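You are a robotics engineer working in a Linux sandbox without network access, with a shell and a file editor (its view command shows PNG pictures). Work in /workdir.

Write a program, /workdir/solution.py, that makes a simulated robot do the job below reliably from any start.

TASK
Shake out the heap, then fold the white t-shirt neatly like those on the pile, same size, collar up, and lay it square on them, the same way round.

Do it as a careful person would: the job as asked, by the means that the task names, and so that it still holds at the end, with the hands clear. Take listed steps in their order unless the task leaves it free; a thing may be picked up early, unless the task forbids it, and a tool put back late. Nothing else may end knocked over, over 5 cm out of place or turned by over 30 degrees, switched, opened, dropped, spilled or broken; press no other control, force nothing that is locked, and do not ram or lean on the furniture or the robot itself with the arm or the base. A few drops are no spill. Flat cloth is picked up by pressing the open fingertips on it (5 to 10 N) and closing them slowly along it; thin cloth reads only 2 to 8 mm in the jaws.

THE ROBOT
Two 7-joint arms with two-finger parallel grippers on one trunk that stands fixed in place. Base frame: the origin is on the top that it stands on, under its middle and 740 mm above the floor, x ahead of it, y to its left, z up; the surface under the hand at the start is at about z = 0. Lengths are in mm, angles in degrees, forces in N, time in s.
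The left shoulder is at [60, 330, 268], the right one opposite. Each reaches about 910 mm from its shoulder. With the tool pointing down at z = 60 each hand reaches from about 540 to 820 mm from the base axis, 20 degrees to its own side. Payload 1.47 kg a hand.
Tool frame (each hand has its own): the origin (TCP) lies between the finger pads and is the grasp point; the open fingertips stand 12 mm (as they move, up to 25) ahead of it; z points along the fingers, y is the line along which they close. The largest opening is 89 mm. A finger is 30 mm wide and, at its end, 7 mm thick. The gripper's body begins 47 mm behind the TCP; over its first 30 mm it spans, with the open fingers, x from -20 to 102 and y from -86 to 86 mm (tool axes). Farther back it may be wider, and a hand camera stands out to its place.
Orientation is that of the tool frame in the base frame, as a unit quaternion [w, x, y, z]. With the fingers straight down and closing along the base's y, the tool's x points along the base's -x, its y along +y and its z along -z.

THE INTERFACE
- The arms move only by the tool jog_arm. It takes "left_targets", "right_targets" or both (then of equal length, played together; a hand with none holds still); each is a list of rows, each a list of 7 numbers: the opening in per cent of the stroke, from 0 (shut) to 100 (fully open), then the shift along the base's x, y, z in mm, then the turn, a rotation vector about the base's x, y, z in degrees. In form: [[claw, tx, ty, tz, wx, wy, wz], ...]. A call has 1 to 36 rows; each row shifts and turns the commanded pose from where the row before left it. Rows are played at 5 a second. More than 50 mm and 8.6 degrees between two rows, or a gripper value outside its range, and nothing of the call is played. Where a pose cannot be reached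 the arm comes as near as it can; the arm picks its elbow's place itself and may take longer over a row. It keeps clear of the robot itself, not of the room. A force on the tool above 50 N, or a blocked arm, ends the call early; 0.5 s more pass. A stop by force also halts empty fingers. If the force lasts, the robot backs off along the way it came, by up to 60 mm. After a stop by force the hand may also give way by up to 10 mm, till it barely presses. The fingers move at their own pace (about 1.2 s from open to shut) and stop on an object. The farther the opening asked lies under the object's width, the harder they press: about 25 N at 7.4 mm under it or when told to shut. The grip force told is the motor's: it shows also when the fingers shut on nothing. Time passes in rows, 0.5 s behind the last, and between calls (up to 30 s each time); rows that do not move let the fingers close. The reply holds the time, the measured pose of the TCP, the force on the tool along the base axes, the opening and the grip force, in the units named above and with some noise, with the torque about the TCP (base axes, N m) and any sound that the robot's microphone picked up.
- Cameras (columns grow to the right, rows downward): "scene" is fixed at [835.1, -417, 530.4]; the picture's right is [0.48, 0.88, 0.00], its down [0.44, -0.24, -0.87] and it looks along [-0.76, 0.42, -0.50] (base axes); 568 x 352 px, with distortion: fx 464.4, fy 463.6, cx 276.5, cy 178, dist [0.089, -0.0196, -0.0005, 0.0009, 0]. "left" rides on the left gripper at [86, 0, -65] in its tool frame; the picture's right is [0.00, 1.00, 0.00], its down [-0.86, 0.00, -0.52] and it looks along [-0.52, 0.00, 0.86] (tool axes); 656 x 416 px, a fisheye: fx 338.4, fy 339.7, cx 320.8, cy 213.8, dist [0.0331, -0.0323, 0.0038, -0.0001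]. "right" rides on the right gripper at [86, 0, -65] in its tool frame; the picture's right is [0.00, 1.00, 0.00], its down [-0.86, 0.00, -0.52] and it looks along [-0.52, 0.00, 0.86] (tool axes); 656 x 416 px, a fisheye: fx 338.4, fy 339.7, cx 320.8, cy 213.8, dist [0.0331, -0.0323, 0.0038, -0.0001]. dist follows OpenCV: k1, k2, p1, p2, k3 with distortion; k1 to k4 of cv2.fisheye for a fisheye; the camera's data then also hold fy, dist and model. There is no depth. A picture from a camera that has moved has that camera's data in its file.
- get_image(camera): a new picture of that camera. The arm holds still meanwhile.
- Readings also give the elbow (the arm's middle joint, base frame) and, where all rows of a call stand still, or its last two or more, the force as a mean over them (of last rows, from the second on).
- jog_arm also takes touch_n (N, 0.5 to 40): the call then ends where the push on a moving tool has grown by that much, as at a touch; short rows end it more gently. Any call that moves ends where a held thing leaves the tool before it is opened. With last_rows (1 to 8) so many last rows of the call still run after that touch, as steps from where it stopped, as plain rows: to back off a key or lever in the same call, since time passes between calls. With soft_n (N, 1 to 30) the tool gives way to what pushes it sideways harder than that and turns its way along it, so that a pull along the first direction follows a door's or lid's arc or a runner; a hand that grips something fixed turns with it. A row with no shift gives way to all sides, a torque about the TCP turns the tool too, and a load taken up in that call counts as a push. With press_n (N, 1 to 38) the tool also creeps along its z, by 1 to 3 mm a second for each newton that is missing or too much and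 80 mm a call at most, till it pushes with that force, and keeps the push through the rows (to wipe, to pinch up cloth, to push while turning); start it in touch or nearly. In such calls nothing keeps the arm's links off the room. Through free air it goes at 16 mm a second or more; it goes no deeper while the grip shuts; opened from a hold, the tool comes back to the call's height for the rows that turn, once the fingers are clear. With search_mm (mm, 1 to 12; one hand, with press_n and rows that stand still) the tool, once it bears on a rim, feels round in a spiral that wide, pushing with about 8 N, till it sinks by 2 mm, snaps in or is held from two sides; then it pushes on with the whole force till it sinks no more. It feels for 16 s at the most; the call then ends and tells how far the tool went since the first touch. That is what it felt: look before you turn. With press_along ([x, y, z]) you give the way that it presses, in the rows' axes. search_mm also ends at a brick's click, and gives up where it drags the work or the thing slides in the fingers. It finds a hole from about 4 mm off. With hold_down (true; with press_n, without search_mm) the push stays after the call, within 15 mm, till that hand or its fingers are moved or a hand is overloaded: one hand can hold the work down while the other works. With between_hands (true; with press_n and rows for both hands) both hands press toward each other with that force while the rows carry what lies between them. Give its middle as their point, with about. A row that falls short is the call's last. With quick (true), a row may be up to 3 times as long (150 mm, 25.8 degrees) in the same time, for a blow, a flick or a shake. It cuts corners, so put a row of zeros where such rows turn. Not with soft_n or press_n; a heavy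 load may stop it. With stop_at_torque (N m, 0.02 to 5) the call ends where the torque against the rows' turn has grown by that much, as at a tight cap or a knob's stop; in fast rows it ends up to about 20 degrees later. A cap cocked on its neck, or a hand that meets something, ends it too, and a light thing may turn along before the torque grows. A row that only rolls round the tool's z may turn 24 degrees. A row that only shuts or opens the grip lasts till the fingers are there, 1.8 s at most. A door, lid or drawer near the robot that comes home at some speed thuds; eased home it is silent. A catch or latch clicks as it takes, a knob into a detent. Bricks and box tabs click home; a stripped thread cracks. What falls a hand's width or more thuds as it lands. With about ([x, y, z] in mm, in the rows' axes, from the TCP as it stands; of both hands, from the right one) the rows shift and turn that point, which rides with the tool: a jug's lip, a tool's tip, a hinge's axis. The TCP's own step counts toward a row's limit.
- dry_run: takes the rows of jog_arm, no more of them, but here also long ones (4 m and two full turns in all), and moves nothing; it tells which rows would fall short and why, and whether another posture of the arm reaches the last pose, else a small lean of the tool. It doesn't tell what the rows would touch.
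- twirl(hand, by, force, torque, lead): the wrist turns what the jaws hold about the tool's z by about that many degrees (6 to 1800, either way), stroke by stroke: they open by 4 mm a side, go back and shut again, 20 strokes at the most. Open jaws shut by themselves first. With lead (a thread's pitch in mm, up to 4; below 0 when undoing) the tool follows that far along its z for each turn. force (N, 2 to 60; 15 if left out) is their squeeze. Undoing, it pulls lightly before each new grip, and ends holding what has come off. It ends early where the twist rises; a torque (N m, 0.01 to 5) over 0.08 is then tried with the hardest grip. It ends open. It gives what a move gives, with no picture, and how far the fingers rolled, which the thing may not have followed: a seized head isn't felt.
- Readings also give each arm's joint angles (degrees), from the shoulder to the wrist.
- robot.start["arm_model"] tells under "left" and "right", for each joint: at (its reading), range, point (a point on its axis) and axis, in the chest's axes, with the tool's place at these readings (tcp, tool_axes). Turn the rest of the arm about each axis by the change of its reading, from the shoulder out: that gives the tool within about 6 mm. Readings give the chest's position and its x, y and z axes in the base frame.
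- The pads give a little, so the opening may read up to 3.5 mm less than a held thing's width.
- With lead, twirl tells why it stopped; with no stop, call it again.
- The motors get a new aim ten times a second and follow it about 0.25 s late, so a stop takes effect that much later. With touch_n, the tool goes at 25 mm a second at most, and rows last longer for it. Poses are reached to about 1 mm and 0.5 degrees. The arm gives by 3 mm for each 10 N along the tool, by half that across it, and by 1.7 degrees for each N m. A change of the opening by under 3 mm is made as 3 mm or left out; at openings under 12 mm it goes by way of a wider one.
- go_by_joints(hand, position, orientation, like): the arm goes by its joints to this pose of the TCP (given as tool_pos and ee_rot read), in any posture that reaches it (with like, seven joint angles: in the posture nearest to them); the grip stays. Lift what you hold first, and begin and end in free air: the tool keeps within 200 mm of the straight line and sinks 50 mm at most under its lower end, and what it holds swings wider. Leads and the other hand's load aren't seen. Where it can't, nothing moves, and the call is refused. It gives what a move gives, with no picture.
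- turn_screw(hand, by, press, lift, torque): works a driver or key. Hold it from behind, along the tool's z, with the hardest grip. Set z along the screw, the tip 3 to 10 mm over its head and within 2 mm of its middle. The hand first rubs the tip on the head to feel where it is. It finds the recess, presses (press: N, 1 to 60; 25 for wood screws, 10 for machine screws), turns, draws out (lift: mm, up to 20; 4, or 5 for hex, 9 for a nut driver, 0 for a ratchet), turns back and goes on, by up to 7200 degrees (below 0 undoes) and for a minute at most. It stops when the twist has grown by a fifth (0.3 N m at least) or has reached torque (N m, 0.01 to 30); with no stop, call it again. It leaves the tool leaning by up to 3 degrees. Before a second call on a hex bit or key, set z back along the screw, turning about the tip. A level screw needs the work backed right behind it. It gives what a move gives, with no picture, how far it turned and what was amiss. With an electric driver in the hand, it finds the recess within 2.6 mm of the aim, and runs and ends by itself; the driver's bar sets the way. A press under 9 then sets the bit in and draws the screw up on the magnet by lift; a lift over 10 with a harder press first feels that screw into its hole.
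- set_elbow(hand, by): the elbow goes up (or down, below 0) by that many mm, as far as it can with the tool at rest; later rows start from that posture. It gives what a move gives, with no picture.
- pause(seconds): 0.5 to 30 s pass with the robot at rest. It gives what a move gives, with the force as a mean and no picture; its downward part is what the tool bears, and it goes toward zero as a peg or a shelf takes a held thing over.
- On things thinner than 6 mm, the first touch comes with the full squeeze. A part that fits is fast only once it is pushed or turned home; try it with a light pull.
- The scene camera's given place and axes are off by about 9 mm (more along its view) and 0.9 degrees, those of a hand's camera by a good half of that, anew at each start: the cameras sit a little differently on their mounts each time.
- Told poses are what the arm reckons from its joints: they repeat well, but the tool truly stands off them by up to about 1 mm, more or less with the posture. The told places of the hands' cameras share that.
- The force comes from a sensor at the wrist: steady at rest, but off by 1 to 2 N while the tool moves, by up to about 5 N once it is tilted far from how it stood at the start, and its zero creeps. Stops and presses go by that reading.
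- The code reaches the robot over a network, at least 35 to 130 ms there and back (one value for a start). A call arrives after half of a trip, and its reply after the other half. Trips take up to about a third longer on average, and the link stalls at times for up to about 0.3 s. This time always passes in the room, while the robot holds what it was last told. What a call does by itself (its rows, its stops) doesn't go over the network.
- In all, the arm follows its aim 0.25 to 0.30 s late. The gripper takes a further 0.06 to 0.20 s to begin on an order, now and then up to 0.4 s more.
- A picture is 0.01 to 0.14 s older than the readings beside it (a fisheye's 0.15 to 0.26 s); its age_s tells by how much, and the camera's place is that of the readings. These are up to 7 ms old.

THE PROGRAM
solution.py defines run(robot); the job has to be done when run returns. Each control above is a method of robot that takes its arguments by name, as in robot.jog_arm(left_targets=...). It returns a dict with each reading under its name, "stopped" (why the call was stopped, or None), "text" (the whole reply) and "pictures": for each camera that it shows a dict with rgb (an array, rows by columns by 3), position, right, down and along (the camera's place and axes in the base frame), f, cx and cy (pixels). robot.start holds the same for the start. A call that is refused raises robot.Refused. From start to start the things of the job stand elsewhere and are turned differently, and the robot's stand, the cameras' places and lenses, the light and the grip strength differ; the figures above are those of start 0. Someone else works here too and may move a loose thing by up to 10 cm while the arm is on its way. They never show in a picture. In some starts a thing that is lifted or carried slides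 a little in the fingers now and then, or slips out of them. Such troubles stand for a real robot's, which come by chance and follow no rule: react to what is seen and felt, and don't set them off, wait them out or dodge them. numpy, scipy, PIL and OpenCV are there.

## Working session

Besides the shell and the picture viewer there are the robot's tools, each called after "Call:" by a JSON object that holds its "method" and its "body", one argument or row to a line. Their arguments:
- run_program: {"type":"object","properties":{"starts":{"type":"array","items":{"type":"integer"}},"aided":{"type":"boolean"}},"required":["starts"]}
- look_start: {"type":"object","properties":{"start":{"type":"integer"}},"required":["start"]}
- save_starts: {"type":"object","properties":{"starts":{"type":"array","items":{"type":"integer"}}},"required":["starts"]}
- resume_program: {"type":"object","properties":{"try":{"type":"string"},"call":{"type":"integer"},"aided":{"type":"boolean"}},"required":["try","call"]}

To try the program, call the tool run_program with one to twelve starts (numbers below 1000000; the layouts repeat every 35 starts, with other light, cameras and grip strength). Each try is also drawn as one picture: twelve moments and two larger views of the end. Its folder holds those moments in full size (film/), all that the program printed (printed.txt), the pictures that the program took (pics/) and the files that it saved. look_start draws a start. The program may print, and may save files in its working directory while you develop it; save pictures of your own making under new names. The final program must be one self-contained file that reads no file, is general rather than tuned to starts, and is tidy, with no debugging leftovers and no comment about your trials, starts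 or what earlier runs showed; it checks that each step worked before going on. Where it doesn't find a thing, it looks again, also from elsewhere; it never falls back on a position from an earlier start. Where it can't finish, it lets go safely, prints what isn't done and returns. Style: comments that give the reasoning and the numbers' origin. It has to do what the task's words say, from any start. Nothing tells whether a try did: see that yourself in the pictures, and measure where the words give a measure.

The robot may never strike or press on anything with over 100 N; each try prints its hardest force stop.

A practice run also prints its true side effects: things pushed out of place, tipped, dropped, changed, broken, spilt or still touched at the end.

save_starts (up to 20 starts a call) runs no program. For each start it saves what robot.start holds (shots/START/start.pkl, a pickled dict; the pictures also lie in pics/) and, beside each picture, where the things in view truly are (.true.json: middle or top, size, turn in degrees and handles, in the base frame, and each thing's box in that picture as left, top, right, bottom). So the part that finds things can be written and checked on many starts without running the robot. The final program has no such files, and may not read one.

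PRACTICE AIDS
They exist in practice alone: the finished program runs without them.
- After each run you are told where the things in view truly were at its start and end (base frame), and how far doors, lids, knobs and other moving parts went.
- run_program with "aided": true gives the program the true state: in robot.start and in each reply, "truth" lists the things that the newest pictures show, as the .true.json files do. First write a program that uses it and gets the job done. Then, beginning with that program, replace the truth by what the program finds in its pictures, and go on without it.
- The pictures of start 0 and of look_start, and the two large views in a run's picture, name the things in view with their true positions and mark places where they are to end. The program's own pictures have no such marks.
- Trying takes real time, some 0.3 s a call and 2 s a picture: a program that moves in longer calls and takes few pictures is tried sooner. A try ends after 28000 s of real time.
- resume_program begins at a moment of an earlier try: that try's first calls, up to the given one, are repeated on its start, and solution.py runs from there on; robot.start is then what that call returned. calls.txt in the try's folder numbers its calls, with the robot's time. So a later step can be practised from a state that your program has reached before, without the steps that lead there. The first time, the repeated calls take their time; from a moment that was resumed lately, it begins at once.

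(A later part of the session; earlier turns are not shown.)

```bash
cd /workdir && cat src/35_cloth.py src/40_model.py
```

```text
# ---------------------------------------------------------------- the white shirt
# One half of the spread shirt, u across it and v from the hem toward the collar, as measured
# in pictures: hem corner, armpit, the two ends of the cuff, shoulder, neck.
HALF_SHIRT = np.array([[176, 0], [176, 280], [215, 295], [215, 385], [150, 437], [55, 478]], float)
SHIRT = np.vstack([HALF_SHIRT, HALF_SHIRT[::-1] * [-1, 1]])
HALF_BODY, SHIRT_LENGTH = 176.0, 478.0


class Cloth:
    """The white shirt's outline, as it lies on the table."""

    def __init__(self, view, room):
        self.view, self.room = view, room
        # The pile's top is seen beyond its foot; there, only what is whiter than it counts.
        pile = room.pile.corners(8)
        self.on_pile = painted(hull([*pile, *self.projected(pile, PILE_TOP, view.height)]))
        allowed = view.seen & (room.on_table > -30) & (room.off_tall > 0)
        bright = view.light > np.where(self.on_pile, room.pile.light + 0.14, 0.22)
        white = opened(allowed & bright & (view.warmth < 0.25), 3)
        parts = patches(ndi.binary_closing(white | (view.blue & allowed & ~self.on_pile), iterations=3), 6000)
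        if not parts:
            raise Trouble("the white shirt is not to be seen")
        self.mask = ndi.binary_fill_holes(parts[0])
        self.points, self.edge = GRID[self.mask], outline(self.mask)
        self.middle, self.depth = self.points.mean(0), depth_in(self.mask)
        self.ink = GRID[view.blue & (self.depth > 2) & ~self.on_pile]
        self.whole = view.seen[(self.depth < 0) & (self.depth > -6)].mean() > 0.97

    def projected(self, points, height, onto):
        """Where the camera's rays through points at one height meet another height."""
        camera = self.view.shot.place
        return camera[:2] + (points - camera[:2]) * (camera[2] - onto) / (camera[2] - height)

    def outward(self, point):
        """The direction in which the outline points at one of its points."""
        return angle_of(point - self.points[norm(self.points - point) < 55].mean(0))

    def farthest(self, direction):
        """The outline's outermost point in a direction; of a blunt end, its middle."""
        reach = self.edge @ way(direction)
        close = self.edge[(reach > reach.max() - 4) & (norm(self.edge - self.edge[reach.argmax()]) < 50)]
        return self.edge[norm(self.edge - close.mean(0)).argmin()]

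    def tips(self):
        """The parts that stick out, the most pointed and farthest out first."""
        found = []
        for point in (self.farthest(direction) for direction in range(0, 360, 15)):
            filled = (norm(self.points - point) < 55).sum() * CELL ** 2 / (np.pi * 55 ** 2)
            # On the side turned from the camera, a heap's top is seen beyond its foot.
            averted = max(0, (point - self.view.shot.place[:2]) @ way(self.outward(point)))
            found.append((norm(point - self.middle) - 200 * filled - 0.1 * averted, point))
        tips = []
        for _, point in sorted(found, key=lambda item: -item[0]):
            if all(norm(point - other) > 45 for other in tips):
                tips.append(point)
        return tips

    def spot(self, tip, inset=14.0):
        """Where and along which direction to pinch a tip."""
        direction = self.outward(tip)
        point, ground = tip - inset * way(direction), 0.0
        raised_point = self.projected(point, self.view.height, PILE_TOP + 10)
        if sample(self.room.off_pile, raised_point) < 0:
            point, ground = raised_point, PILE_TOP + 10
        return Spot(point, direction, ground, (0, -30, 30, 90))

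    def side(self, frame, side, stations):
        """How far the outline lies to one side (1 or -1) of a frame's v axis, at these v."""
        return side * extent(self.mask, frame, stations)[(side + 1) // 2]

    def ends(self, frame, stations):
        """The v at which the outline begins and ends, at these u."""
        return extent(self.mask, frame, stations, across=False)

    def body(self, shirt):
        """Fits the frame anew to the hem and the sides under the sleeves, folded in or not.

        Also gives the width, as a function of v."""
        stations = np.arange(25, 251, 15.0)
        for _ in range(3):
            low, high = extent(self.mask, shirt, stations)
            met = np.isfinite(low)
            if met.sum() < 5:
                raise Trouble("the shirt is not where it was left")
            slope, shift = np.polyfit(stations[met], (low + high)[met] / 2, 1)
            start = np.nanmedian(self.ends(shirt, shift + np.arange(-60, 61, 10))[0])
            shirt = Frame(shirt.at(shift + slope * start, start), shirt.angle + np.degrees(np.arctan(slope)))
        return shirt, np.poly1d(np.polyfit(stations[met], (high - low)[met], 1))

    def lies_flat(self, shirt):
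        """Whether hem, sides, shoulders and neck all lie where a spread shirt has them."""
        half = np.vstack([np.linspace(*pair, 8) for pair in (
            ([10, 0], [160, 0]), ([HALF_BODY, 15], [HALF_BODY, 255]), HALF_SHIRT[-2:])])
        off = np.abs(sample(self.depth, shirt.at(half[:, 0] * [[1], [-1]], half[:, 1])))
        say('   flat?', float(np.percentile(off, 90)), float(off.max()), float(shirt.of(self.edge)[1].max()))
        return np.percentile(off, 90) < 11 and off.max() < 18 and shirt.of(self.edge)[1].max() < SHIRT_LENGTH + 20

    def hem_spots(self, shirt):
        """The hem's corners, to be pinched across the hem, just inside both edges."""
        spots = []
        for side in (1, -1):
            near = self.edge[norm(self.edge - shirt.at(side * HALF_BODY, 0)) < 90]
            u, v = shirt.of(near[np.argmax(near @ (side * shirt.side - shirt.along))])
            u = side * (np.fmin(self.side(shirt, side, [v + 25])[0], abs(u) + 10) - 17)
            spots.append(Spot(shirt.at(u, np.fmax(self.ends(shirt, [u - 8 * side])[0][0], v - 10) + 4), shirt.angle))
        return spots


def find_hem(cloth):
    """The end of the cloth that looks most like the hem: a straight edge and two square sides.

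    Gives its frame (origin at the hem's middle, v into the shirt) and the share of those
    three edges that the outline follows."""
    across, up = np.linspace(-0.9, 0.9, 21), np.arange(15, 211, 15.0)

    def edges(half):
        return np.concatenate([across * half, 0 * up + half, 0 * up - half]), np.concatenate([0 * across, up, up])

    def misfit(values):
        return sample(cloth.depth, Frame(values[:2], values[2]).at(*edges(values[3])))

    guesses = []
    shifts = np.stack(np.meshgrid(np.arange(-96, 97, 12.0), np.arange(-6, 80, 12.0)), -1).reshape(-1, 2)
    for angle in range(0, 360, 5):
        frame = Frame(cloth.middle, angle)
        origins = frame.at(shifts[:, 0], frame.of(cloth.edge)[1].min() + shifts[:, 1])
        off = sample(cloth.depth, origins[:, None] + Frame([0, 0], angle).at(*edges(HALF_BODY - 5)))
        cost = np.minimum(np.abs(off), 30).mean(1)
        guesses.append((cost.min(), angle, origins[cost.argmin()]))
    found = []
    for _, angle, origin in sorted(guesses, key=lambda guess: guess[0]):
        if len(found) < 4 and all(abs(wrap(angle - other.angle)) > 40 for other, _ in found):
            # Soft pleats make the body narrower, by up to 30 mm; it is never much wider.
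            fit = least_squares(misfit, [*origin, angle, HALF_BODY - 5], loss="cauchy", f_scale=6,
                                bounds=([-np.inf] * 3 + [HALF_BODY - 15], [np.inf] * 3 + [HALF_BODY + 4])).x
            found.append((Frame(fit[:2], fit[2]), np.mean(np.exp(-(misfit(fit) / 14) ** 2))))
    return max(found, key=lambda hem: hem[1])


# ---------------------------------------------------------------- the arms, as a model
# A pose is [x, y, z, yaw, lean_x, lean_y]. At yaw 0 the jaws close along y and the camera
# sits on the -x side; the lean tips the fingers toward +x and +y by so many degrees.

SHOULDER = {"left": np.array([60.0, 330.0, 268.0]), "right": np.array([60.0, -330.0, 268.0])}
# Link lengths from robot.start["arm_model"]: shoulder to elbow, elbow to wrist, and from
# the wrist along and across the tool to the TCP. The wrist's roll axis stands 12.7 degrees
# off the line from the elbow.
UPPER_ARM, FOREARM, TOOL_ALONG, TOOL_ACROSS, FOREARM_KINK = 297.7, 351.2, 247.0, 76.0, 12.7
WRIST_RANGE = (150.0, 635.0)    # from the shoulder; the joints end at about 130 and 649
ROLL_RANGE = 160.0              # the last joint ends at 175
MAST_RADIUS = 40.0              # the post between the arms
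# Balls that cover an arm. Those of the two long links are given along the link and toward
# the outside of the elbow's bend, those of the hand in the tool's axes; the last is the radius.
UPPER_BALLS = np.array([[100, 18, 62], [205, 37, 52], [UPPER_ARM, 0, 62]])
FOREARM_BALLS = np.array([[70, 55, 50], [165, 42, 48], [260, 20, 48], [FOREARM, 0, 54]])
HAND_BALLS = np.array([[0, 0, -247, 50], [0, 0, -190, 46], [0, 0, -140, 46],    # flange, force sensor
                       [0, 36, -85, 42], [0, -36, -85, 42], [90, 0, -78, 36],   # body, camera
                       [0, 18, -5, 24], [0, -18, -5, 24]], float)               # half-open fingers
BALL_RADII = np.concatenate([balls[:, -1] for balls in (UPPER_BALLS, FOREARM_BALLS, HAND_BALLS)])
ARM_BALLS = len(UPPER_BALLS) + len(FOREARM_BALLS)


def rotation(pose):
    pose = np.asarray(pose, float)
    zero = np.zeros_like(pose[..., 0])
    lean = Rotation.from_rotvec(np.stack([pose[..., 5], -pose[..., 4], zero], -1), degrees=True)
    yaw = Rotation.from_rotvec(np.stack([zero, zero, pose[..., 3]], -1), degrees=True)
    return lean * yaw * Rotation.from_quat([0, 1, 0, 0])


def heading(hand, point):
    return angle_of(np.asarray(point)[..., :2] - SHOULDER[hand][:2])


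def pose_of(hand, place, turned):
    """The inverse of `rotation`, for a TCP at this place."""
    tool = turned.apply([0, 0, 1])
    lean = unit(tool[:2]) * np.degrees(np.arccos(np.clip(-tool[2], -1, 1)))
    yaw = -angle_of((rotation([0, 0, 0, 0, *lean]).inv() * turned).apply([1, 0, 0]))
    middle = heading(hand, place - TOOL_ALONG * tool) + 180
    return np.array([*place, middle + wrap(yaw - middle), *lean])


def turn_between(first, second, axis):
    return np.degrees(np.arctan2(np.sum(np.cross(first, second) * axis, 1), np.sum(first * second, 1)))


def elbow_up(hand, poses):
    """Elbow and wrist for each pose when the elbow is at its highest, and the reach to spare."""
    camera_side, _, tool = rotation(poses).as_matrix().transpose(2, 0, 1)
    flange = poses[:, :3] - TOOL_ALONG * tool - SHOULDER[hand]
    out = unit(flange * [1, 1, 0])
    side = np.cross(out, [0, 0, 1])
    across = unit(np.cross(side, tool))
    for _ in range(2):          # the wrist's offset turns with the forearm, so go round twice
        wrist = flange - TOOL_ACROSS * across
        span, along = norm(wrist), unit(wrist)
        foot = np.clip((span ** 2 + UPPER_ARM ** 2 - FOREARM ** 2) / (2 * span), -UPPER_ARM, UPPER_ARM)
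        rise = np.sqrt(UPPER_ARM ** 2 - foot ** 2)
        elbow = foot[:, None] * along + rise[:, None] * unit(np.cross(side, along))
        forearm = unit(wrist - elbow)
        roll_axis = forearm - np.tan(np.radians(FOREARM_KINK)) * np.cross(side, forearm)
        across = unit(unit(roll_axis - np.sum(roll_axis * tool, 1)[:, None] * tool) + 0.5 * across)
    roll = poses[:, 3] - 180 - angle_of(out)
    roll += wrap(turn_between(camera_side, across, tool) - roll)
    # The joints spin where the wrist is straight, or right over the shoulder.
    spare = np.minimum.reduce([span - WRIST_RANGE[0], WRIST_RANGE[1] - span, 3 * (ROLL_RANGE - np.abs(roll)),
                               3 * (turn_between(tool, roll_axis, side) - 12), np.sum(wrist * out, 1) - 80])
    return elbow + SHOULDER[hand], wrist + SHOULDER[hand], spare


def arm_balls(hand, poses, elbow, wrist):
    upper, fore = unit(elbow - SHOULDER[hand]), unit(wrist - elbow)
    hinge = unit(np.cross(upper, fore))
    return np.concatenate([
        SHOULDER[hand] + UPPER_BALLS[:, :2] @ np.stack([upper, np.cross(upper, hinge)], 1),
        elbow[:, None] + FOREARM_BALLS[:, :2] @ np.stack([fore, np.cross(fore, hinge)], 1),
        poses[:, None, :3] + HAND_BALLS[:, :3] @ rotation(poses).inv().as_matrix()], 1)


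def room_for(hand, poses, room, posture=None):
    """For each pose, the least gap (mm) of one arm to its own limits, the robot's fixed parts
    and the room; and its balls. The posture is (elbows, wrists, reach to spare)."""
    shape, poses = poses.shape[:-1], poses.reshape(-1, 6)
    elbow, wrist, spare = posture or elbow_up(hand, poses)
    balls = arm_balls(hand, poses, elbow, wrist)
    flat, height = balls[..., :2], balls[..., 2]
    gaps = [norm(flat) - MAST_RADIUS, room.gap(flat, height), room.over_pile(flat, height)]
    for side in HANDS:
        over = np.maximum(height - SHOULDER[side][2], 0)
        column = np.hypot(norm(flat - SHOULDER[side][:2]), over) - 60
        if side == hand:
            column[:, :ARM_BALLS] = np.inf          # the arm itself grows out of this one
        gaps.append(column)
    gap = (np.minimum.reduce(gaps) - BALL_RADII).min(1)
    over_table = (height - BALL_RADII)[:, :-2].min(1)
    gap = np.minimum.reduce([gap, spare + 10, over_table])
    return gap.reshape(shape), balls.reshape(*shape, len(BALL_RADII), 3)


def between(left, right):
    """The gap between two arms, given as their balls."""
    squares = ((left ** 2).sum(-1)[..., None] + (right ** 2).sum(-1)[..., None, :]
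               - 2 * left @ np.swapaxes(right, -1, -2))
    return (np.sqrt(np.maximum(squares, 0)) - BALL_RADII[:, None] - BALL_RADII).min((-2, -1))


def clearance(tracks, room, postures=None):
    """The least gap at each row of the hands' tracks; a track of one pose is a hand at rest."""
    gaps, balls = zip(*(room_for(hand, tracks[hand], room, postures and postures[hand]) for hand in HANDS))
    return np.minimum.reduce([between(*balls)] + [gap for gap in gaps if len(gap) > 1])


def eased(hand, poses, room, square=0):
    """The poses, leaning as little as gives the arm room. They lean toward or away from the
    shoulder, or, to keep a pinched edge level, toward one of the fingers (`square` 1 or -1)."""
    eased_poses = np.array(poses, float)
    poses = eased_poses.reshape(-1, 6)
    tight = room_for(hand, poses, room)[0] < 20
    if tight.any():
        extra = square * np.arange(0, 61, 6.0) if square else np.arange(-54, 67, 6.0)
        tried = np.repeat(poses[tight, None], len(extra), 1)
        tried[..., 4:] += extra[:, None] * way(tried[..., 3] + 90 if square else heading(hand, tried))
        worth = np.minimum(room_for(hand, tried, room)[0], 20) - 0.3 * np.abs(extra)
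        poses[tight] = tried[np.arange(len(tried)), worth.argmax(1)]
    return eased_poses


def swing(hand, begin, end, shares, least=0.0):
    """Points on the way from one to another, on an arc of at least this radius about a shoulder."""
    out = np.array([begin, end])[:, :2] - SHOULDER[hand][:2]
    radius, angle = (np.interp(shares, [0, 1], ends) for ends in (norm(out), angle_of(out)))
    return SHOULDER[hand][:2] + np.maximum(radius, least)[:, None] * way(angle)


def yaws_for(hand, point, closing):
    """The hand's yaws that close the jaws along this direction."""
    middle = heading(hand, point) + 180
    off = wrap(closing - 90 - middle, 180)
    return [middle + k for k in (off, off - np.copysign(180, off)) if abs(k) < ROLL_RANGE]


def tracks_through(start, stops, step=48.0):
    """Rows for both hands from their start poses through the stops ({hand: pose} each)."""
    now = {hand: np.array(start[hand], float) for hand in HANDS}
    tracks = {hand: [now[hand]] for hand in HANDS}
    moved = {hand for stop in stops for hand in stop}
    for stop in stops:
        change = {hand: np.asarray(stop.get(hand, now[hand]), float) - now[hand] for hand in moved}
        # a row may shift by 50 mm and turn by 8.6 degrees
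        count = max(max(norm(d[:3]) / step, norm(d[3:]) / 7.5) for d in change.values())
        count = max(1, int(np.ceil(count)))
        for hand, d in change.items():
            tracks[hand] += [now[hand] + d * k / count for k in range(1, count + 1)]
            now[hand] = now[hand] + d
    return {hand: np.array(track) for hand, track in tracks.items()}


class Chain:
    """An arm's seven joints. It follows rows with the least motion of the joints, whereby its
    elbow strays from the highest place, which the plans assume."""

    def __init__(self, hand, model):
        self.hand, chest = hand, SHOULDER[hand] * [0, 0, 1]
        self.at, self.limits = np.array(model["at"], float), np.array(model["range"], float)
        self.points, self.axes = model["point"] + chest, unit(np.array(model["axis"], float))
        self.tcp, self.tool = model["tcp"] + chest, np.transpose(model["tool_axes"])

    def placed(self, angles):
        """The joints' points and axes, the TCP and the tool's axes at these joint angles."""
        turn, shift, points, axes = np.eye(3), np.zeros(3), [], []
        for point, axis, angle in zip(self.points, self.axes, np.radians(angles - self.at)):
            points.append(turn @ point + shift)
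            axes.append(turn @ axis)
            turn = turn @ cv2.Rodrigues(axis * angle)[0]
            shift = points[-1] - turn @ point
        return np.array(points), np.array(axes), turn @ self.tcp + shift, turn @ self.tool

    def toward(self, angles, pose, rounds=3, used=np.ones((7, 1))):
        """The nearest joint angles that reach a pose (Gauss-Newton; a radian counts as 200 mm)."""
        goal = rotation(pose).as_matrix()
        for _ in range(rounds):
            points, axes, tcp, tool = self.placed(angles)
            error = np.append(pose[:3] - tcp, 200 * cv2.Rodrigues(goal @ tool.T)[0])
            effect = used * np.hstack([np.cross(axes, tcp - points), 200 * axes])
            change = np.degrees(effect @ np.linalg.solve(effect.T @ effect + 100 * np.eye(6), error))
            angles = angles + change * 20 / max(20, np.abs(change).max())
        return angles

    def posture(self, series):
        """The elbows, wrists and room to the joints' ends for a series of joint angles.

        A third joint at 35 degrees counts as no room left, since from there on it strays fast."""
        points = np.array([self.placed(angles)[0] for angles in series])
        to_end = np.minimum(series - self.limits[:, 0], self.limits[:, 1] - series).min(1)
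        return points[:, 3], points[:, 5], np.minimum(3 * (to_end - 4), np.maximum(35 - np.abs(series[:, 2]), -10))

    def follow(self, angles, track):
        """The postures along a track of rows."""
        return self.posture(np.array(list(accumulate(track, self.toward, initial=angles))[1:]))

    def sweep(self, begin, end):
        """The poses and postures on the way from one set of joint angles to another."""
        series = np.linspace(begin, end, 3 + int(np.abs((end - begin)[:6]).max() / 7 + abs(end[6] - begin[6]) / 30))
        poses = [pose_of(self.hand, tcp, Rotation.from_matrix(tool)) for *_, tcp, tool in map(self.placed, series)]
        return np.array(poses), self.posture(series)

    def angles_for(self, pose, third=0.0):
        """The joint angles for a pose, given the third; with none, the elbow is at its highest."""
        out, mirror = heading(self.hand, pose), np.sign(SHOULDER[self.hand][1])
        guess = np.array([-mirror * out, -20, third, 110, 0, 70, mirror * (pose[3] - 180 - out)])
        return self.toward(guess, pose, 15, 1 - np.eye(7)[:, [2]])
```

```bash
cd /workdir && cat src/45_plans.py
```

```text
# ---------------------------------------------------------------- planning
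FINGER = 25.0           # the shut fingertips stand this far under the TCP
PINCH_HEIGHT = 42.0     # of the TCP over flat cloth, before it feels down to it
HOVER = 130.0           # of the TCP while an empty hand passes over cloth
SAFE_GAP = 5.0          # the balls are fuller than the links, so a small gap between them will do
AMPLE_GAP = 25.0        # more room than this is not sought

# A place to pinch: the direction along which the jaws close, the height of what the cloth
# lies on, and by how many degrees the closing direction may be off.
Spot = namedtuple("Spot", "point closing ground skews", defaults=(0.0, (0, -25, 25)))
# `over` and `start` hold a pose for each hand: before it goes down to the cloth, and after.
Plan = namedtuple("Plan", "worth over start stops")


def rests(hand, room):
    """High poses out of the other arm's way, on several headings from the shoulder."""
    side = np.sign(SHOULDER[hand][1])
    poses = np.array([[*(SHOULDER[hand][:2] + 320 * way(side * a)), 520, 180 + side * a, *(5 * way(side * a))]
                      for a in (0, -15, 20, 45, -35, 70)])
    return poses[room_for(hand, poses, room)[0] > SAFE_GAP]


def detours(hand, begin, goal, room):
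    """Poses by way of which a hand may go: on the straight line, and above or inward of its ends."""
    poses = [*np.linspace(begin, goal, 4)[1:3]]
    for pose in (begin, goal):
        poses += [[*pose[:2], max(pose[2], 330), *pose[3:]],
                  [*(pose[:2] + [400, 0]) / 2, max(pose[2], 200), pose[3], 0, 0]]
    poses = eased(hand, poses, room)
    return poses[room_for(hand, poses, room)[0] > 0]


def route(chains, angles, begin, goal, room, refused):
    """Moves by the joints, [(hand, pose)], that take the hands in turn from their poses to their
    goals, if need be by way of detours and rests. An A* search; gives None without a way."""
    poses = {hand: [begin[hand], goal[hand], *rests(hand, room), *detours(hand, begin[hand], goal[hand], room)]
             for hand in HANDS}
    places = {hand: [angles[hand]] + [chains[hand].angles_for(pose) for pose in poses[hand][1:]] for hand in HANDS}
    there = {hand: np.abs(goal[hand] - begin[hand]).max() < 3 for hand in HANDS}

    def seconds(hand, a, b):
        return 0 if a == b or there[hand] and (a, b) == (0, 1) else 1 + np.abs(places[hand][a] - places[hand][b]).max() / 50

    @cache
    def swept(hand, a, b):
        track, posture = chains[hand].sweep(places[hand][a], places[hand][b])
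        gaps, balls = room_for(hand, track, room, posture)
        # go_by_joints would seek another way if this one strayed 200 mm or sank by 50.
        strays = norm(track[:, :3] - np.linspace(track[0, :3], track[-1, :3], len(track)))
        lowest = min(track[0, 2], track[-1, 2])
        return np.minimum.reduce([gaps, 190 - strays, track[:, 2] - max(lowest - 45, min(lowest, HOVER) - 20)]), balls

    queue, seen = [(0, 0, (0, 0), ())], set()
    while queue:
        _, cost, state, moves = heappop(queue)
        if not any(seconds(hand, k, 1) for hand, k in zip(HANDS, state)):
            return [(hand, poses[hand][k]) for hand, k in moves]
        if state not in seen:
            seen.add(state)
            for side, hand in enumerate(HANDS):
                standing = swept(OTHER[hand], state[1 - side], state[1 - side])[1][:1]
                for k in range(1, len(poses[hand])):
                    gaps, balls = swept(hand, state[side], k)
                    gaps = np.minimum(gaps, between(balls, standing))
                    lack = min(AMPLE_GAP, gaps[0], gaps[-1] if k == 1 else np.inf) - gaps.min()
                    if gaps.min() > min(0, gaps[0]) - 12 and (hand, *poses[hand][k]) not in refused:
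                        after = (k, state[1]) if side == 0 else (state[0], k)
                        spent = cost + seconds(hand, state[side], k) + (max(lack, 0) / 8) ** 2
                        left = sum(seconds(other, j, 1) for other, j in zip(HANDS, after))
                        heappush(queue, (spent + left, spent, after, (*moves, (hand, k))))
    return None


def ways_for(hand, spot, path, room, tilts, skews, square):
    """The ways in which a hand can pinch a spot and follow a path: costs and stops for each.

    A path's rows are poses, but with yaws and leans added to those of the pinch; a seventh
    number tells how much of the pinch's own lean is left. A hand may tilt about its line of
    closing, since both fingertips then still touch."""
    grips = np.reshape([[*spot.point, spot.ground + PINCH_HEIGHT, yaw, *(tilt * way(spot.closing + skew + 90)),
                         0.4 * abs(tilt) + 0.3 * abs(skew) + 0.02 * abs(yaw - 180 - heading(hand, spot.point))]
                        for skew in skews for tilt in tilts
                        for yaw in yaws_for(hand, spot.point, spot.closing + skew)], (-1, 7))
    grips = grips[room_for(hand, grips[:, :6], room)[0] > SAFE_GAP]
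    path = np.array([[*spot.point, spot.ground + HOVER, 0, 0, 0, 1], *path], float)
    stops = np.repeat(path[None, :, :6], len(grips), 0)
    stops[..., 3] += grips[:, None, 3]
    stops[..., 4:] += grips[:, None, 4:6] * path[:, 6:]
    stops = eased(hand, stops, room, square)
    costs = grips[:, 6] + 0.3 * np.maximum(norm(stops[..., 4:]).max(1) - 30, 0)
    return costs, np.concatenate([stops[:, :1], grips[:, None, :6], stops[:, 1:]], 1)


def plan_for(tasks, room, tilts=(0, -14, 14, -28, 28), square=0):
    """The best plan for {hand: (spot, path)}, or None. A hand without a task gets out of the way."""
    count = 2 + len(next(iter(tasks.values()))[1])
    rows = np.linspace(0, count - 1, 4 * count - 3)
    blend = np.maximum(0, 1 - np.abs(rows[:, None] - np.arange(count)))     # from stops to rows
    best = None
    for plain in (True, False):         # upright hands first; most often they will do
        ways = []
        for hand in HANDS:
            if hand in tasks:
                spot, path = tasks[hand]
                costs, stops = ways_for(hand, spot, path, room, *(((0,), (0,)) if plain else (tilts, spot.skews)),
                                        square)
            else:
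                stops = np.repeat(rests(hand, room)[:, None], count, 1)
                costs = 0.1 * np.arange(len(stops))
            gaps, balls = room_for(hand, blend @ stops, room)
            gaps = gaps.min(1) if hand in tasks else np.full(len(stops), AMPLE_GAP)
            clear = gaps > SAFE_GAP
            ways.append((costs[clear], stops[clear], gaps[clear], balls[clear].astype(np.float32)))
            if not clear.any():
                break
        else:
            costs, stops, gaps, balls = zip(*ways)
            gap = np.minimum(between(balls[0][:, None], balls[1][None]).min(-1), np.minimum.outer(*gaps))
            worth = np.where(gap > SAFE_GAP, np.minimum(gap, AMPLE_GAP) - np.add.outer(*costs), -np.inf)
            chosen = np.unravel_index(worth.argmax(), worth.shape)
            if worth[chosen] > (best.worth if best else -np.inf):
                poses = {hand: options[k] for hand, options, k in zip(HANDS, stops, chosen)}
                best = Plan(worth[chosen], {hand: poses[hand][0] for hand in HANDS},
                            {hand: poses[hand][1] for hand in tasks},
                            [{hand: poses[hand][k] for hand in tasks} for k in range(2, count)])
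        if best and best.worth > 10:
            break
    return best


def best_of(plans):
    return max((plan for plan in plans if plan), key=lambda plan: plan.worth, default=None)


def best_laying(frames, planner, count=6):
    """Weighs room for the cloth against room for the arms; gives (plan, frame) or None."""
    tried = ((spare, planner(frame), frame) for spare, frame in frames)
    found = list(islice((item for item in tried if item[1]), count))
    return max(found, key=lambda item: 0.5 * min(item[0], 25) + item[1].worth)[1:] if found else None


def layings(pinched, lying, hanging, room):
    """Where cloth may be laid, the roomiest first: [(room in mm, frame)].

    A frame's origin is where the hands end and its v the way they drag. In it are given the
    points to be pinched next, the cloth's outline, and where it hangs before it touches."""
    origins = GRID[::8, ::8][room.workable[::8, ::8] > -10]
    found = []
    for angle in range(0, 360, 10):
        turned = Frame([0, 0], angle)
        spare = np.min([weight * sample(layer, origins[:, None] + turned.at(*np.transpose(points))).min(1)
                        for layer, points, weight in ((room.workable, pinched, 1), (room.free, lying, 1),
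                                                      (room.airy, hanging, 2))], 0)
        chosen = []
        for k in np.argsort(-spare)[:150]:
            if spare[k] > -25 and len(chosen) < 6 and all(norm(origins[k] - origins[j]) > 30 for j in chosen):
                chosen.append(k)
        found += [(spare[k], Frame(origins[k], angle)) for k in chosen]
    return sorted(found, key=lambda item: -item[0])


def descent(hang, run_up=50.0):
    """(v, height) of the hands that lay hanging cloth down, ending at v = 0.

    Going forward as far as down lays the cloth without slack. The start is flatter, so that
    the lower end is already dragged as it touches and cannot tuck under."""
    top = hang + FINGER
    return [(-hang - run_up, top + 35), (-hang + 60, top - 45), (-0.45 * hang, 0.47 * hang + FINGER),
            (-45, 65), (0, FINGER + 6)]


HEM_SPAN = 2 * HALF_BODY - 32       # between the hands, when they hold the hem's corners
LIFTED = 3      # so many stops of a laying bring the cloth to where it hangs ready


def lifting(begin, frame, hang, ground=0.0):
    """(point, share of the turn, height) of the stops that lift cloth and lay it along a frame."""
    (run_up, top), *down = descent(hang)
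    ready = frame.at(0, run_up)
    return [(begin, 0, ground + 150), ((begin + ready) / 2, 0.5, 0.8 * top), (ready, 1, top),
            *((frame.at(0, v), 1, height) for v, height in down)]


def laying_plan(spots, span, hang, frame, room, sides=(1, -1)):
    """Lifts the cloth by two spots, the left hand's first, and lays it with that hand on one
    of these sides of the frame. The hands turn with the line between them, so nothing twists."""
    left, right = (spot.point for spot in spots)
    stages = lifting((left + right) / 2, frame, hang)
    stages.insert(LIFTED, stages[LIFTED - 1])       # there it is stretched
    apart = [min(norm(left - right), span)] * LIFTED + [span] * (len(stages) - LIFTED)
    plans = []
    for side in sides:
        # The arms cannot cross, so the line from the right hand to the left one stays within
        # 125 degrees of +y.
        before, after = (wrap(angle - 90) for angle in (angle_of(left - right), frame.angle + 90 * side))
        if max(abs(before), abs(after)) < 125:
            turn = after - before
            plans.append(plan_for({
                hand: (spot, [[*(middle + half * width * way(90 + before + share * turn)), height,
                               share * turn, 0, 0, 1 - share]
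                              for (middle, share, height), width in zip(stages, apart)])
                for hand, spot, half in zip(HANDS, spots, (0.5, -0.5))}, room))
    return best_of(plans)


def dragging_plan(hand, spot, hang, frame, room):
    """Lifts the cloth by one spot and draws it out along the frame, the pinched tip ahead."""
    stages = lifting(spot.point, frame, hang, spot.ground)
    turn = wrap(frame.angle - spot.closing, 180)
    return plan_for({hand: (spot, [[*point, height, share * turn, 0, 0, 1 - share]
                                   for point, share, height in stages])}, room)


def turning_plan(spots, landings, room, lean=20):
    """Two hands turn an edge over, in an arc about the line midway to where it lands."""
    paths = []
    for spot, landing in zip(spots, landings):
        move = landing - spot.point
        paths.append([[*(spot.point + share * move), FINGER + 8 + rise * norm(move) / 2, 0,
                       *(-tilt * lean * unit(move)), 1]
                      for share, rise, tilt in ((0.03, 0.2, 0), (0.2, 0.6, 0), (0.5, 0.8, 0.3),
                                                (0.8, 0.5, 0.7), (1, 0.06, 1))])
    return best_of(plan_for(dict(zip(hands, zip(spots, paths))), room) for hands in (HANDS, HANDS[::-1]))


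def flap_plan(shirt, side, places, folds, room):
    """Folds one side in. `places` are the (|u|, v) to pinch, `folds` the |u| of the fold there."""
    return turning_plan([Spot(shirt.at(side * u, v), shirt.angle + 90) for u, v in places],
                        [shirt.at(side * (2 * fold - u), v) for (u, v), fold in zip(places, folds)], room)


def halving_plan(shirt, places, reach, room):
    """Brings the hem up to `reach`. `places` are the (u, v) to pinch."""
    return turning_plan([Spot(shirt.at(u, v), shirt.angle) for u, v in places],
                        [shirt.at(u, reach - v) for u, v in places], room)


def ease_of_folding(shirt, room):
    """The worth of the hardest of the steps that follow, for a shirt that lies in this frame."""
    def plans():
        yield stacking_plan(Frame(shirt.at(0, 98), shirt.angle + 180), 220, 245, room)
        yield halving_plan(shirt, [(-88, 448), (88, 448)], SHIRT_LENGTH - 25, room)
        for side in (1, -1):
            yield flap_plan(shirt, side, [(200, 360), (HALF_BODY - 8, 20)], (110, 104), room)

    worths = [plan.worth for plan in takewhile(bool, plans())]
    return min(worths) if len(worths) == 4 else -np.inf


def folding_places(room):
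    """Where the shirt can be laid out by its hem and then be folded, the best first:
    [(worth, frame of that laying, the sides of it on which the left hand can be)]."""
    places = []
    pinched = [(side * u, -v) for side in (1, -1) for u, v in ((HALF_BODY - 8, 20), (200, 360))]
    for spare, frame in layings(pinched, SHIRT * [1, -1], curtain(SHIRT_LENGTH), room):
        if sum(frame.angle == other.angle for _, other, _ in places) < 2 and len(places) < 24:
            corners = hem_at(frame)
            sides = [side for side in (1, -1)
                     if laying_plan(corners[::side], HEM_SPAN, SHIRT_LENGTH, frame, room, [side])]
            ease = ease_of_folding(Frame(frame.origin, frame.angle + 180), room) if sides else -np.inf
            if ease > -np.inf:
                places.append((ease + 0.4 * min(spare, 25), frame, sides))
    return sorted(places, key=lambda place: -place[0])


def hem_at(frame):
    """The spots at the hem's corners, once the hem is laid in this frame."""
    return [Spot(frame.at(side * HEM_SPAN / 2, 0), frame.angle) for side in (1, -1)]


def curtain(hang):
    """Where the shirt hangs between two hands before it is laid."""
    return [(u, descent(hang)[0][0]) for u in np.linspace(-170, 170, 5)]


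def hand_orders(spots, room):
    """The orders (left, right) in which the two hands can take two spots."""
    return [pair for pair in (spots, spots[::-1])
            if plan_for({hand: (spot, []) for hand, spot in zip(HANDS, pair)}, room)]


def same_face_side(pair, body):
    """The side of a laying's frame on which the left hand keeps the same face up.

    `body` is the direction in which the cloth now extends from the pair of spots."""
    return int(np.sign(wrap(body - angle_of(pair[0].point - pair[1].point))))


def hem_laying(spots, body, turn_over, places, room):
    """The best (plan, frame, whether it turns the shirt over) that lays the shirt out for folding.

    `turn_over` is true, false, or None if it may be either."""
    found = []
    pairs = hand_orders(spots, room)
    for worth, frame, sides in places:
        for pair, side in product(pairs, sides):
            turns = side != same_face_side(pair, body)
            plan = turn_over in (None, turns) and laying_plan(pair, HEM_SPAN, SHIRT_LENGTH, frame, room, [side])
            if plan:
                found.append((worth + 0.3 * plan.worth, (plan, frame, turns)))
        if len(found) > 2:
            break
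    return max(found, key=lambda item: item[0])[1] if found else None


def hem_shifting(spots, body, turn_over, places, room):
    """Like hem_laying, but a laying of the lower part only, from which hem_laying can go on.

    As the arms cannot cross, turning the shirt over mostly needs the hands to swap corners."""
    hang = 280      # enough for the hem to be recognized again
    pairs = hand_orders(spots, room)
    frames = layings([(-160, 0), (160, 0)], list(product((-170, 170), (-100, -220))), curtain(hang), room)
    for _, frame in sorted(frames, key=lambda item: abs(wrap(item[1].angle - 90, 180)) + 0.2 * abs(item[1].origin[1])
                           - min(item[0], 30)):
        for pair, side in product(pairs, (1, -1)):
            plan = laying_plan(pair, HEM_SPAN, hang, frame, room, [side])
            turns = side != same_face_side(pair, body)
            left_to_turn = None if turn_over is None else turn_over != turns
            if plan and hem_laying(hem_at(frame), frame.angle + 180, left_to_turn, places, room):
                return plan, frame, turns
    return None


CORNER_INSET = 20.0     # of a pinch at the folded shirt's corner, from both edges
TRAIL = 205.0           # from a towed corner to the point that does not slide sideways
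GATHERED = 14.0


def towing_tracks(begin, end, corner, room):
    """Ways to tow the folded shirt from one frame to another by a corner (u, v), the gentlest first.

    It follows like a trailer, whose axle is led along a Bezier curve here. Gives for each
    way its cost, the corner's points and the shirt's turn so far."""
    lead = angle_of(corner[::-1])
    ahead = way([begin.angle + lead, end.angle + lead])
    axles = np.array([begin.at(*corner), end.at(*corner) - GATHERED * ahead[1]]) - TRAIL * ahead
    t = np.linspace(0, 1, 81)[:, None]
    found = []
    for first, last in product((40, 80, 140, 220, 320), repeat=2):
        knots = np.array([axles[0], axles[0] + first * ahead[0], axles[1] - last * ahead[1], axles[1]])
        curve = np.hstack([(1 - t) ** 3, 3 * t * (1 - t) ** 2, 3 * t * t * (1 - t), t ** 3]) @ knots
        angles = np.unwrap(angle_of(np.hstack([(1 - t) ** 2, 2 * t * (1 - t), t * t]) @ np.diff(knots, axis=0)), period=360)
        points = curve + TRAIL * way(angles)
        steps = np.diff(points, axis=0)
        askew = np.abs(wrap(angle_of(steps) - angles[1:]))
        run = np.append(0, np.cumsum(norm(steps)))
        corners = (points - norm(corner) * way(angles))[:, None] + (norm(corner) + 28) * way(angles[:, None] + [0, 90, 180, 270])
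        spare = min(sample(room.off_tall, corners).min(), sample(room.on_table, corners).min() + 50, AMPLE_GAP)
        if spare > min(0, sample(room.off_tall, corners[-1]).min() - 5) and askew.max() < 72:
            even = np.linspace(0, run[-1], 3 + int(run[-1] / 80))
            found.append((norm(steps) @ (askew / 45) ** 2 / 50 - 0.4 * spare,
                          np.column_stack([np.interp(even, run, k) for k in points.T]), np.interp(even, run, angles) - angles[0]))
    return sorted(found, key=lambda track: track[0])


def stacking_plan(packet, width, length, room):
    """Tows the folded shirt onto the pile by a corner of its fold.

    Lifted clear by one hand it would crumple. Towed by a corner it stays taut, and its two
    leading edges slope up to the hand, so they slide over the pile's edge."""
    plans = []
    for side in (1, -1):
        corner = np.array([side * (width / 2 - CORNER_INSET), CORNER_INSET - length / 2])
        spot = Spot(packet.at(*corner), packet.angle + angle_of(corner[::-1]), 4, (0, -20, 20, -40, 40))
        for cost, points, turns in towing_tracks(packet, room.pile.frame, corner, room)[:3]:
            left = np.cumsum(norm(np.diff(points[::-1], axis=0)))[::-1]
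            heights = np.minimum(np.interp(sample(room.off_pile, points[1:]), [40, 160], [155, 80]),
                                 np.interp([*left[1:], 0], [0, 30, 110, 180], [86, 110, 140, 160]))
            plan = plan_for({room.pile.hand: (spot, [[*point, height, turn, 0, 0, 0] for point, height, turn
                                                     in zip(points[1:], heights, turns[1:])])}, room, (0,))
            if plan:
                plans.append(plan._replace(worth=plan.worth - cost))
                break
    return best_of(plans)
```

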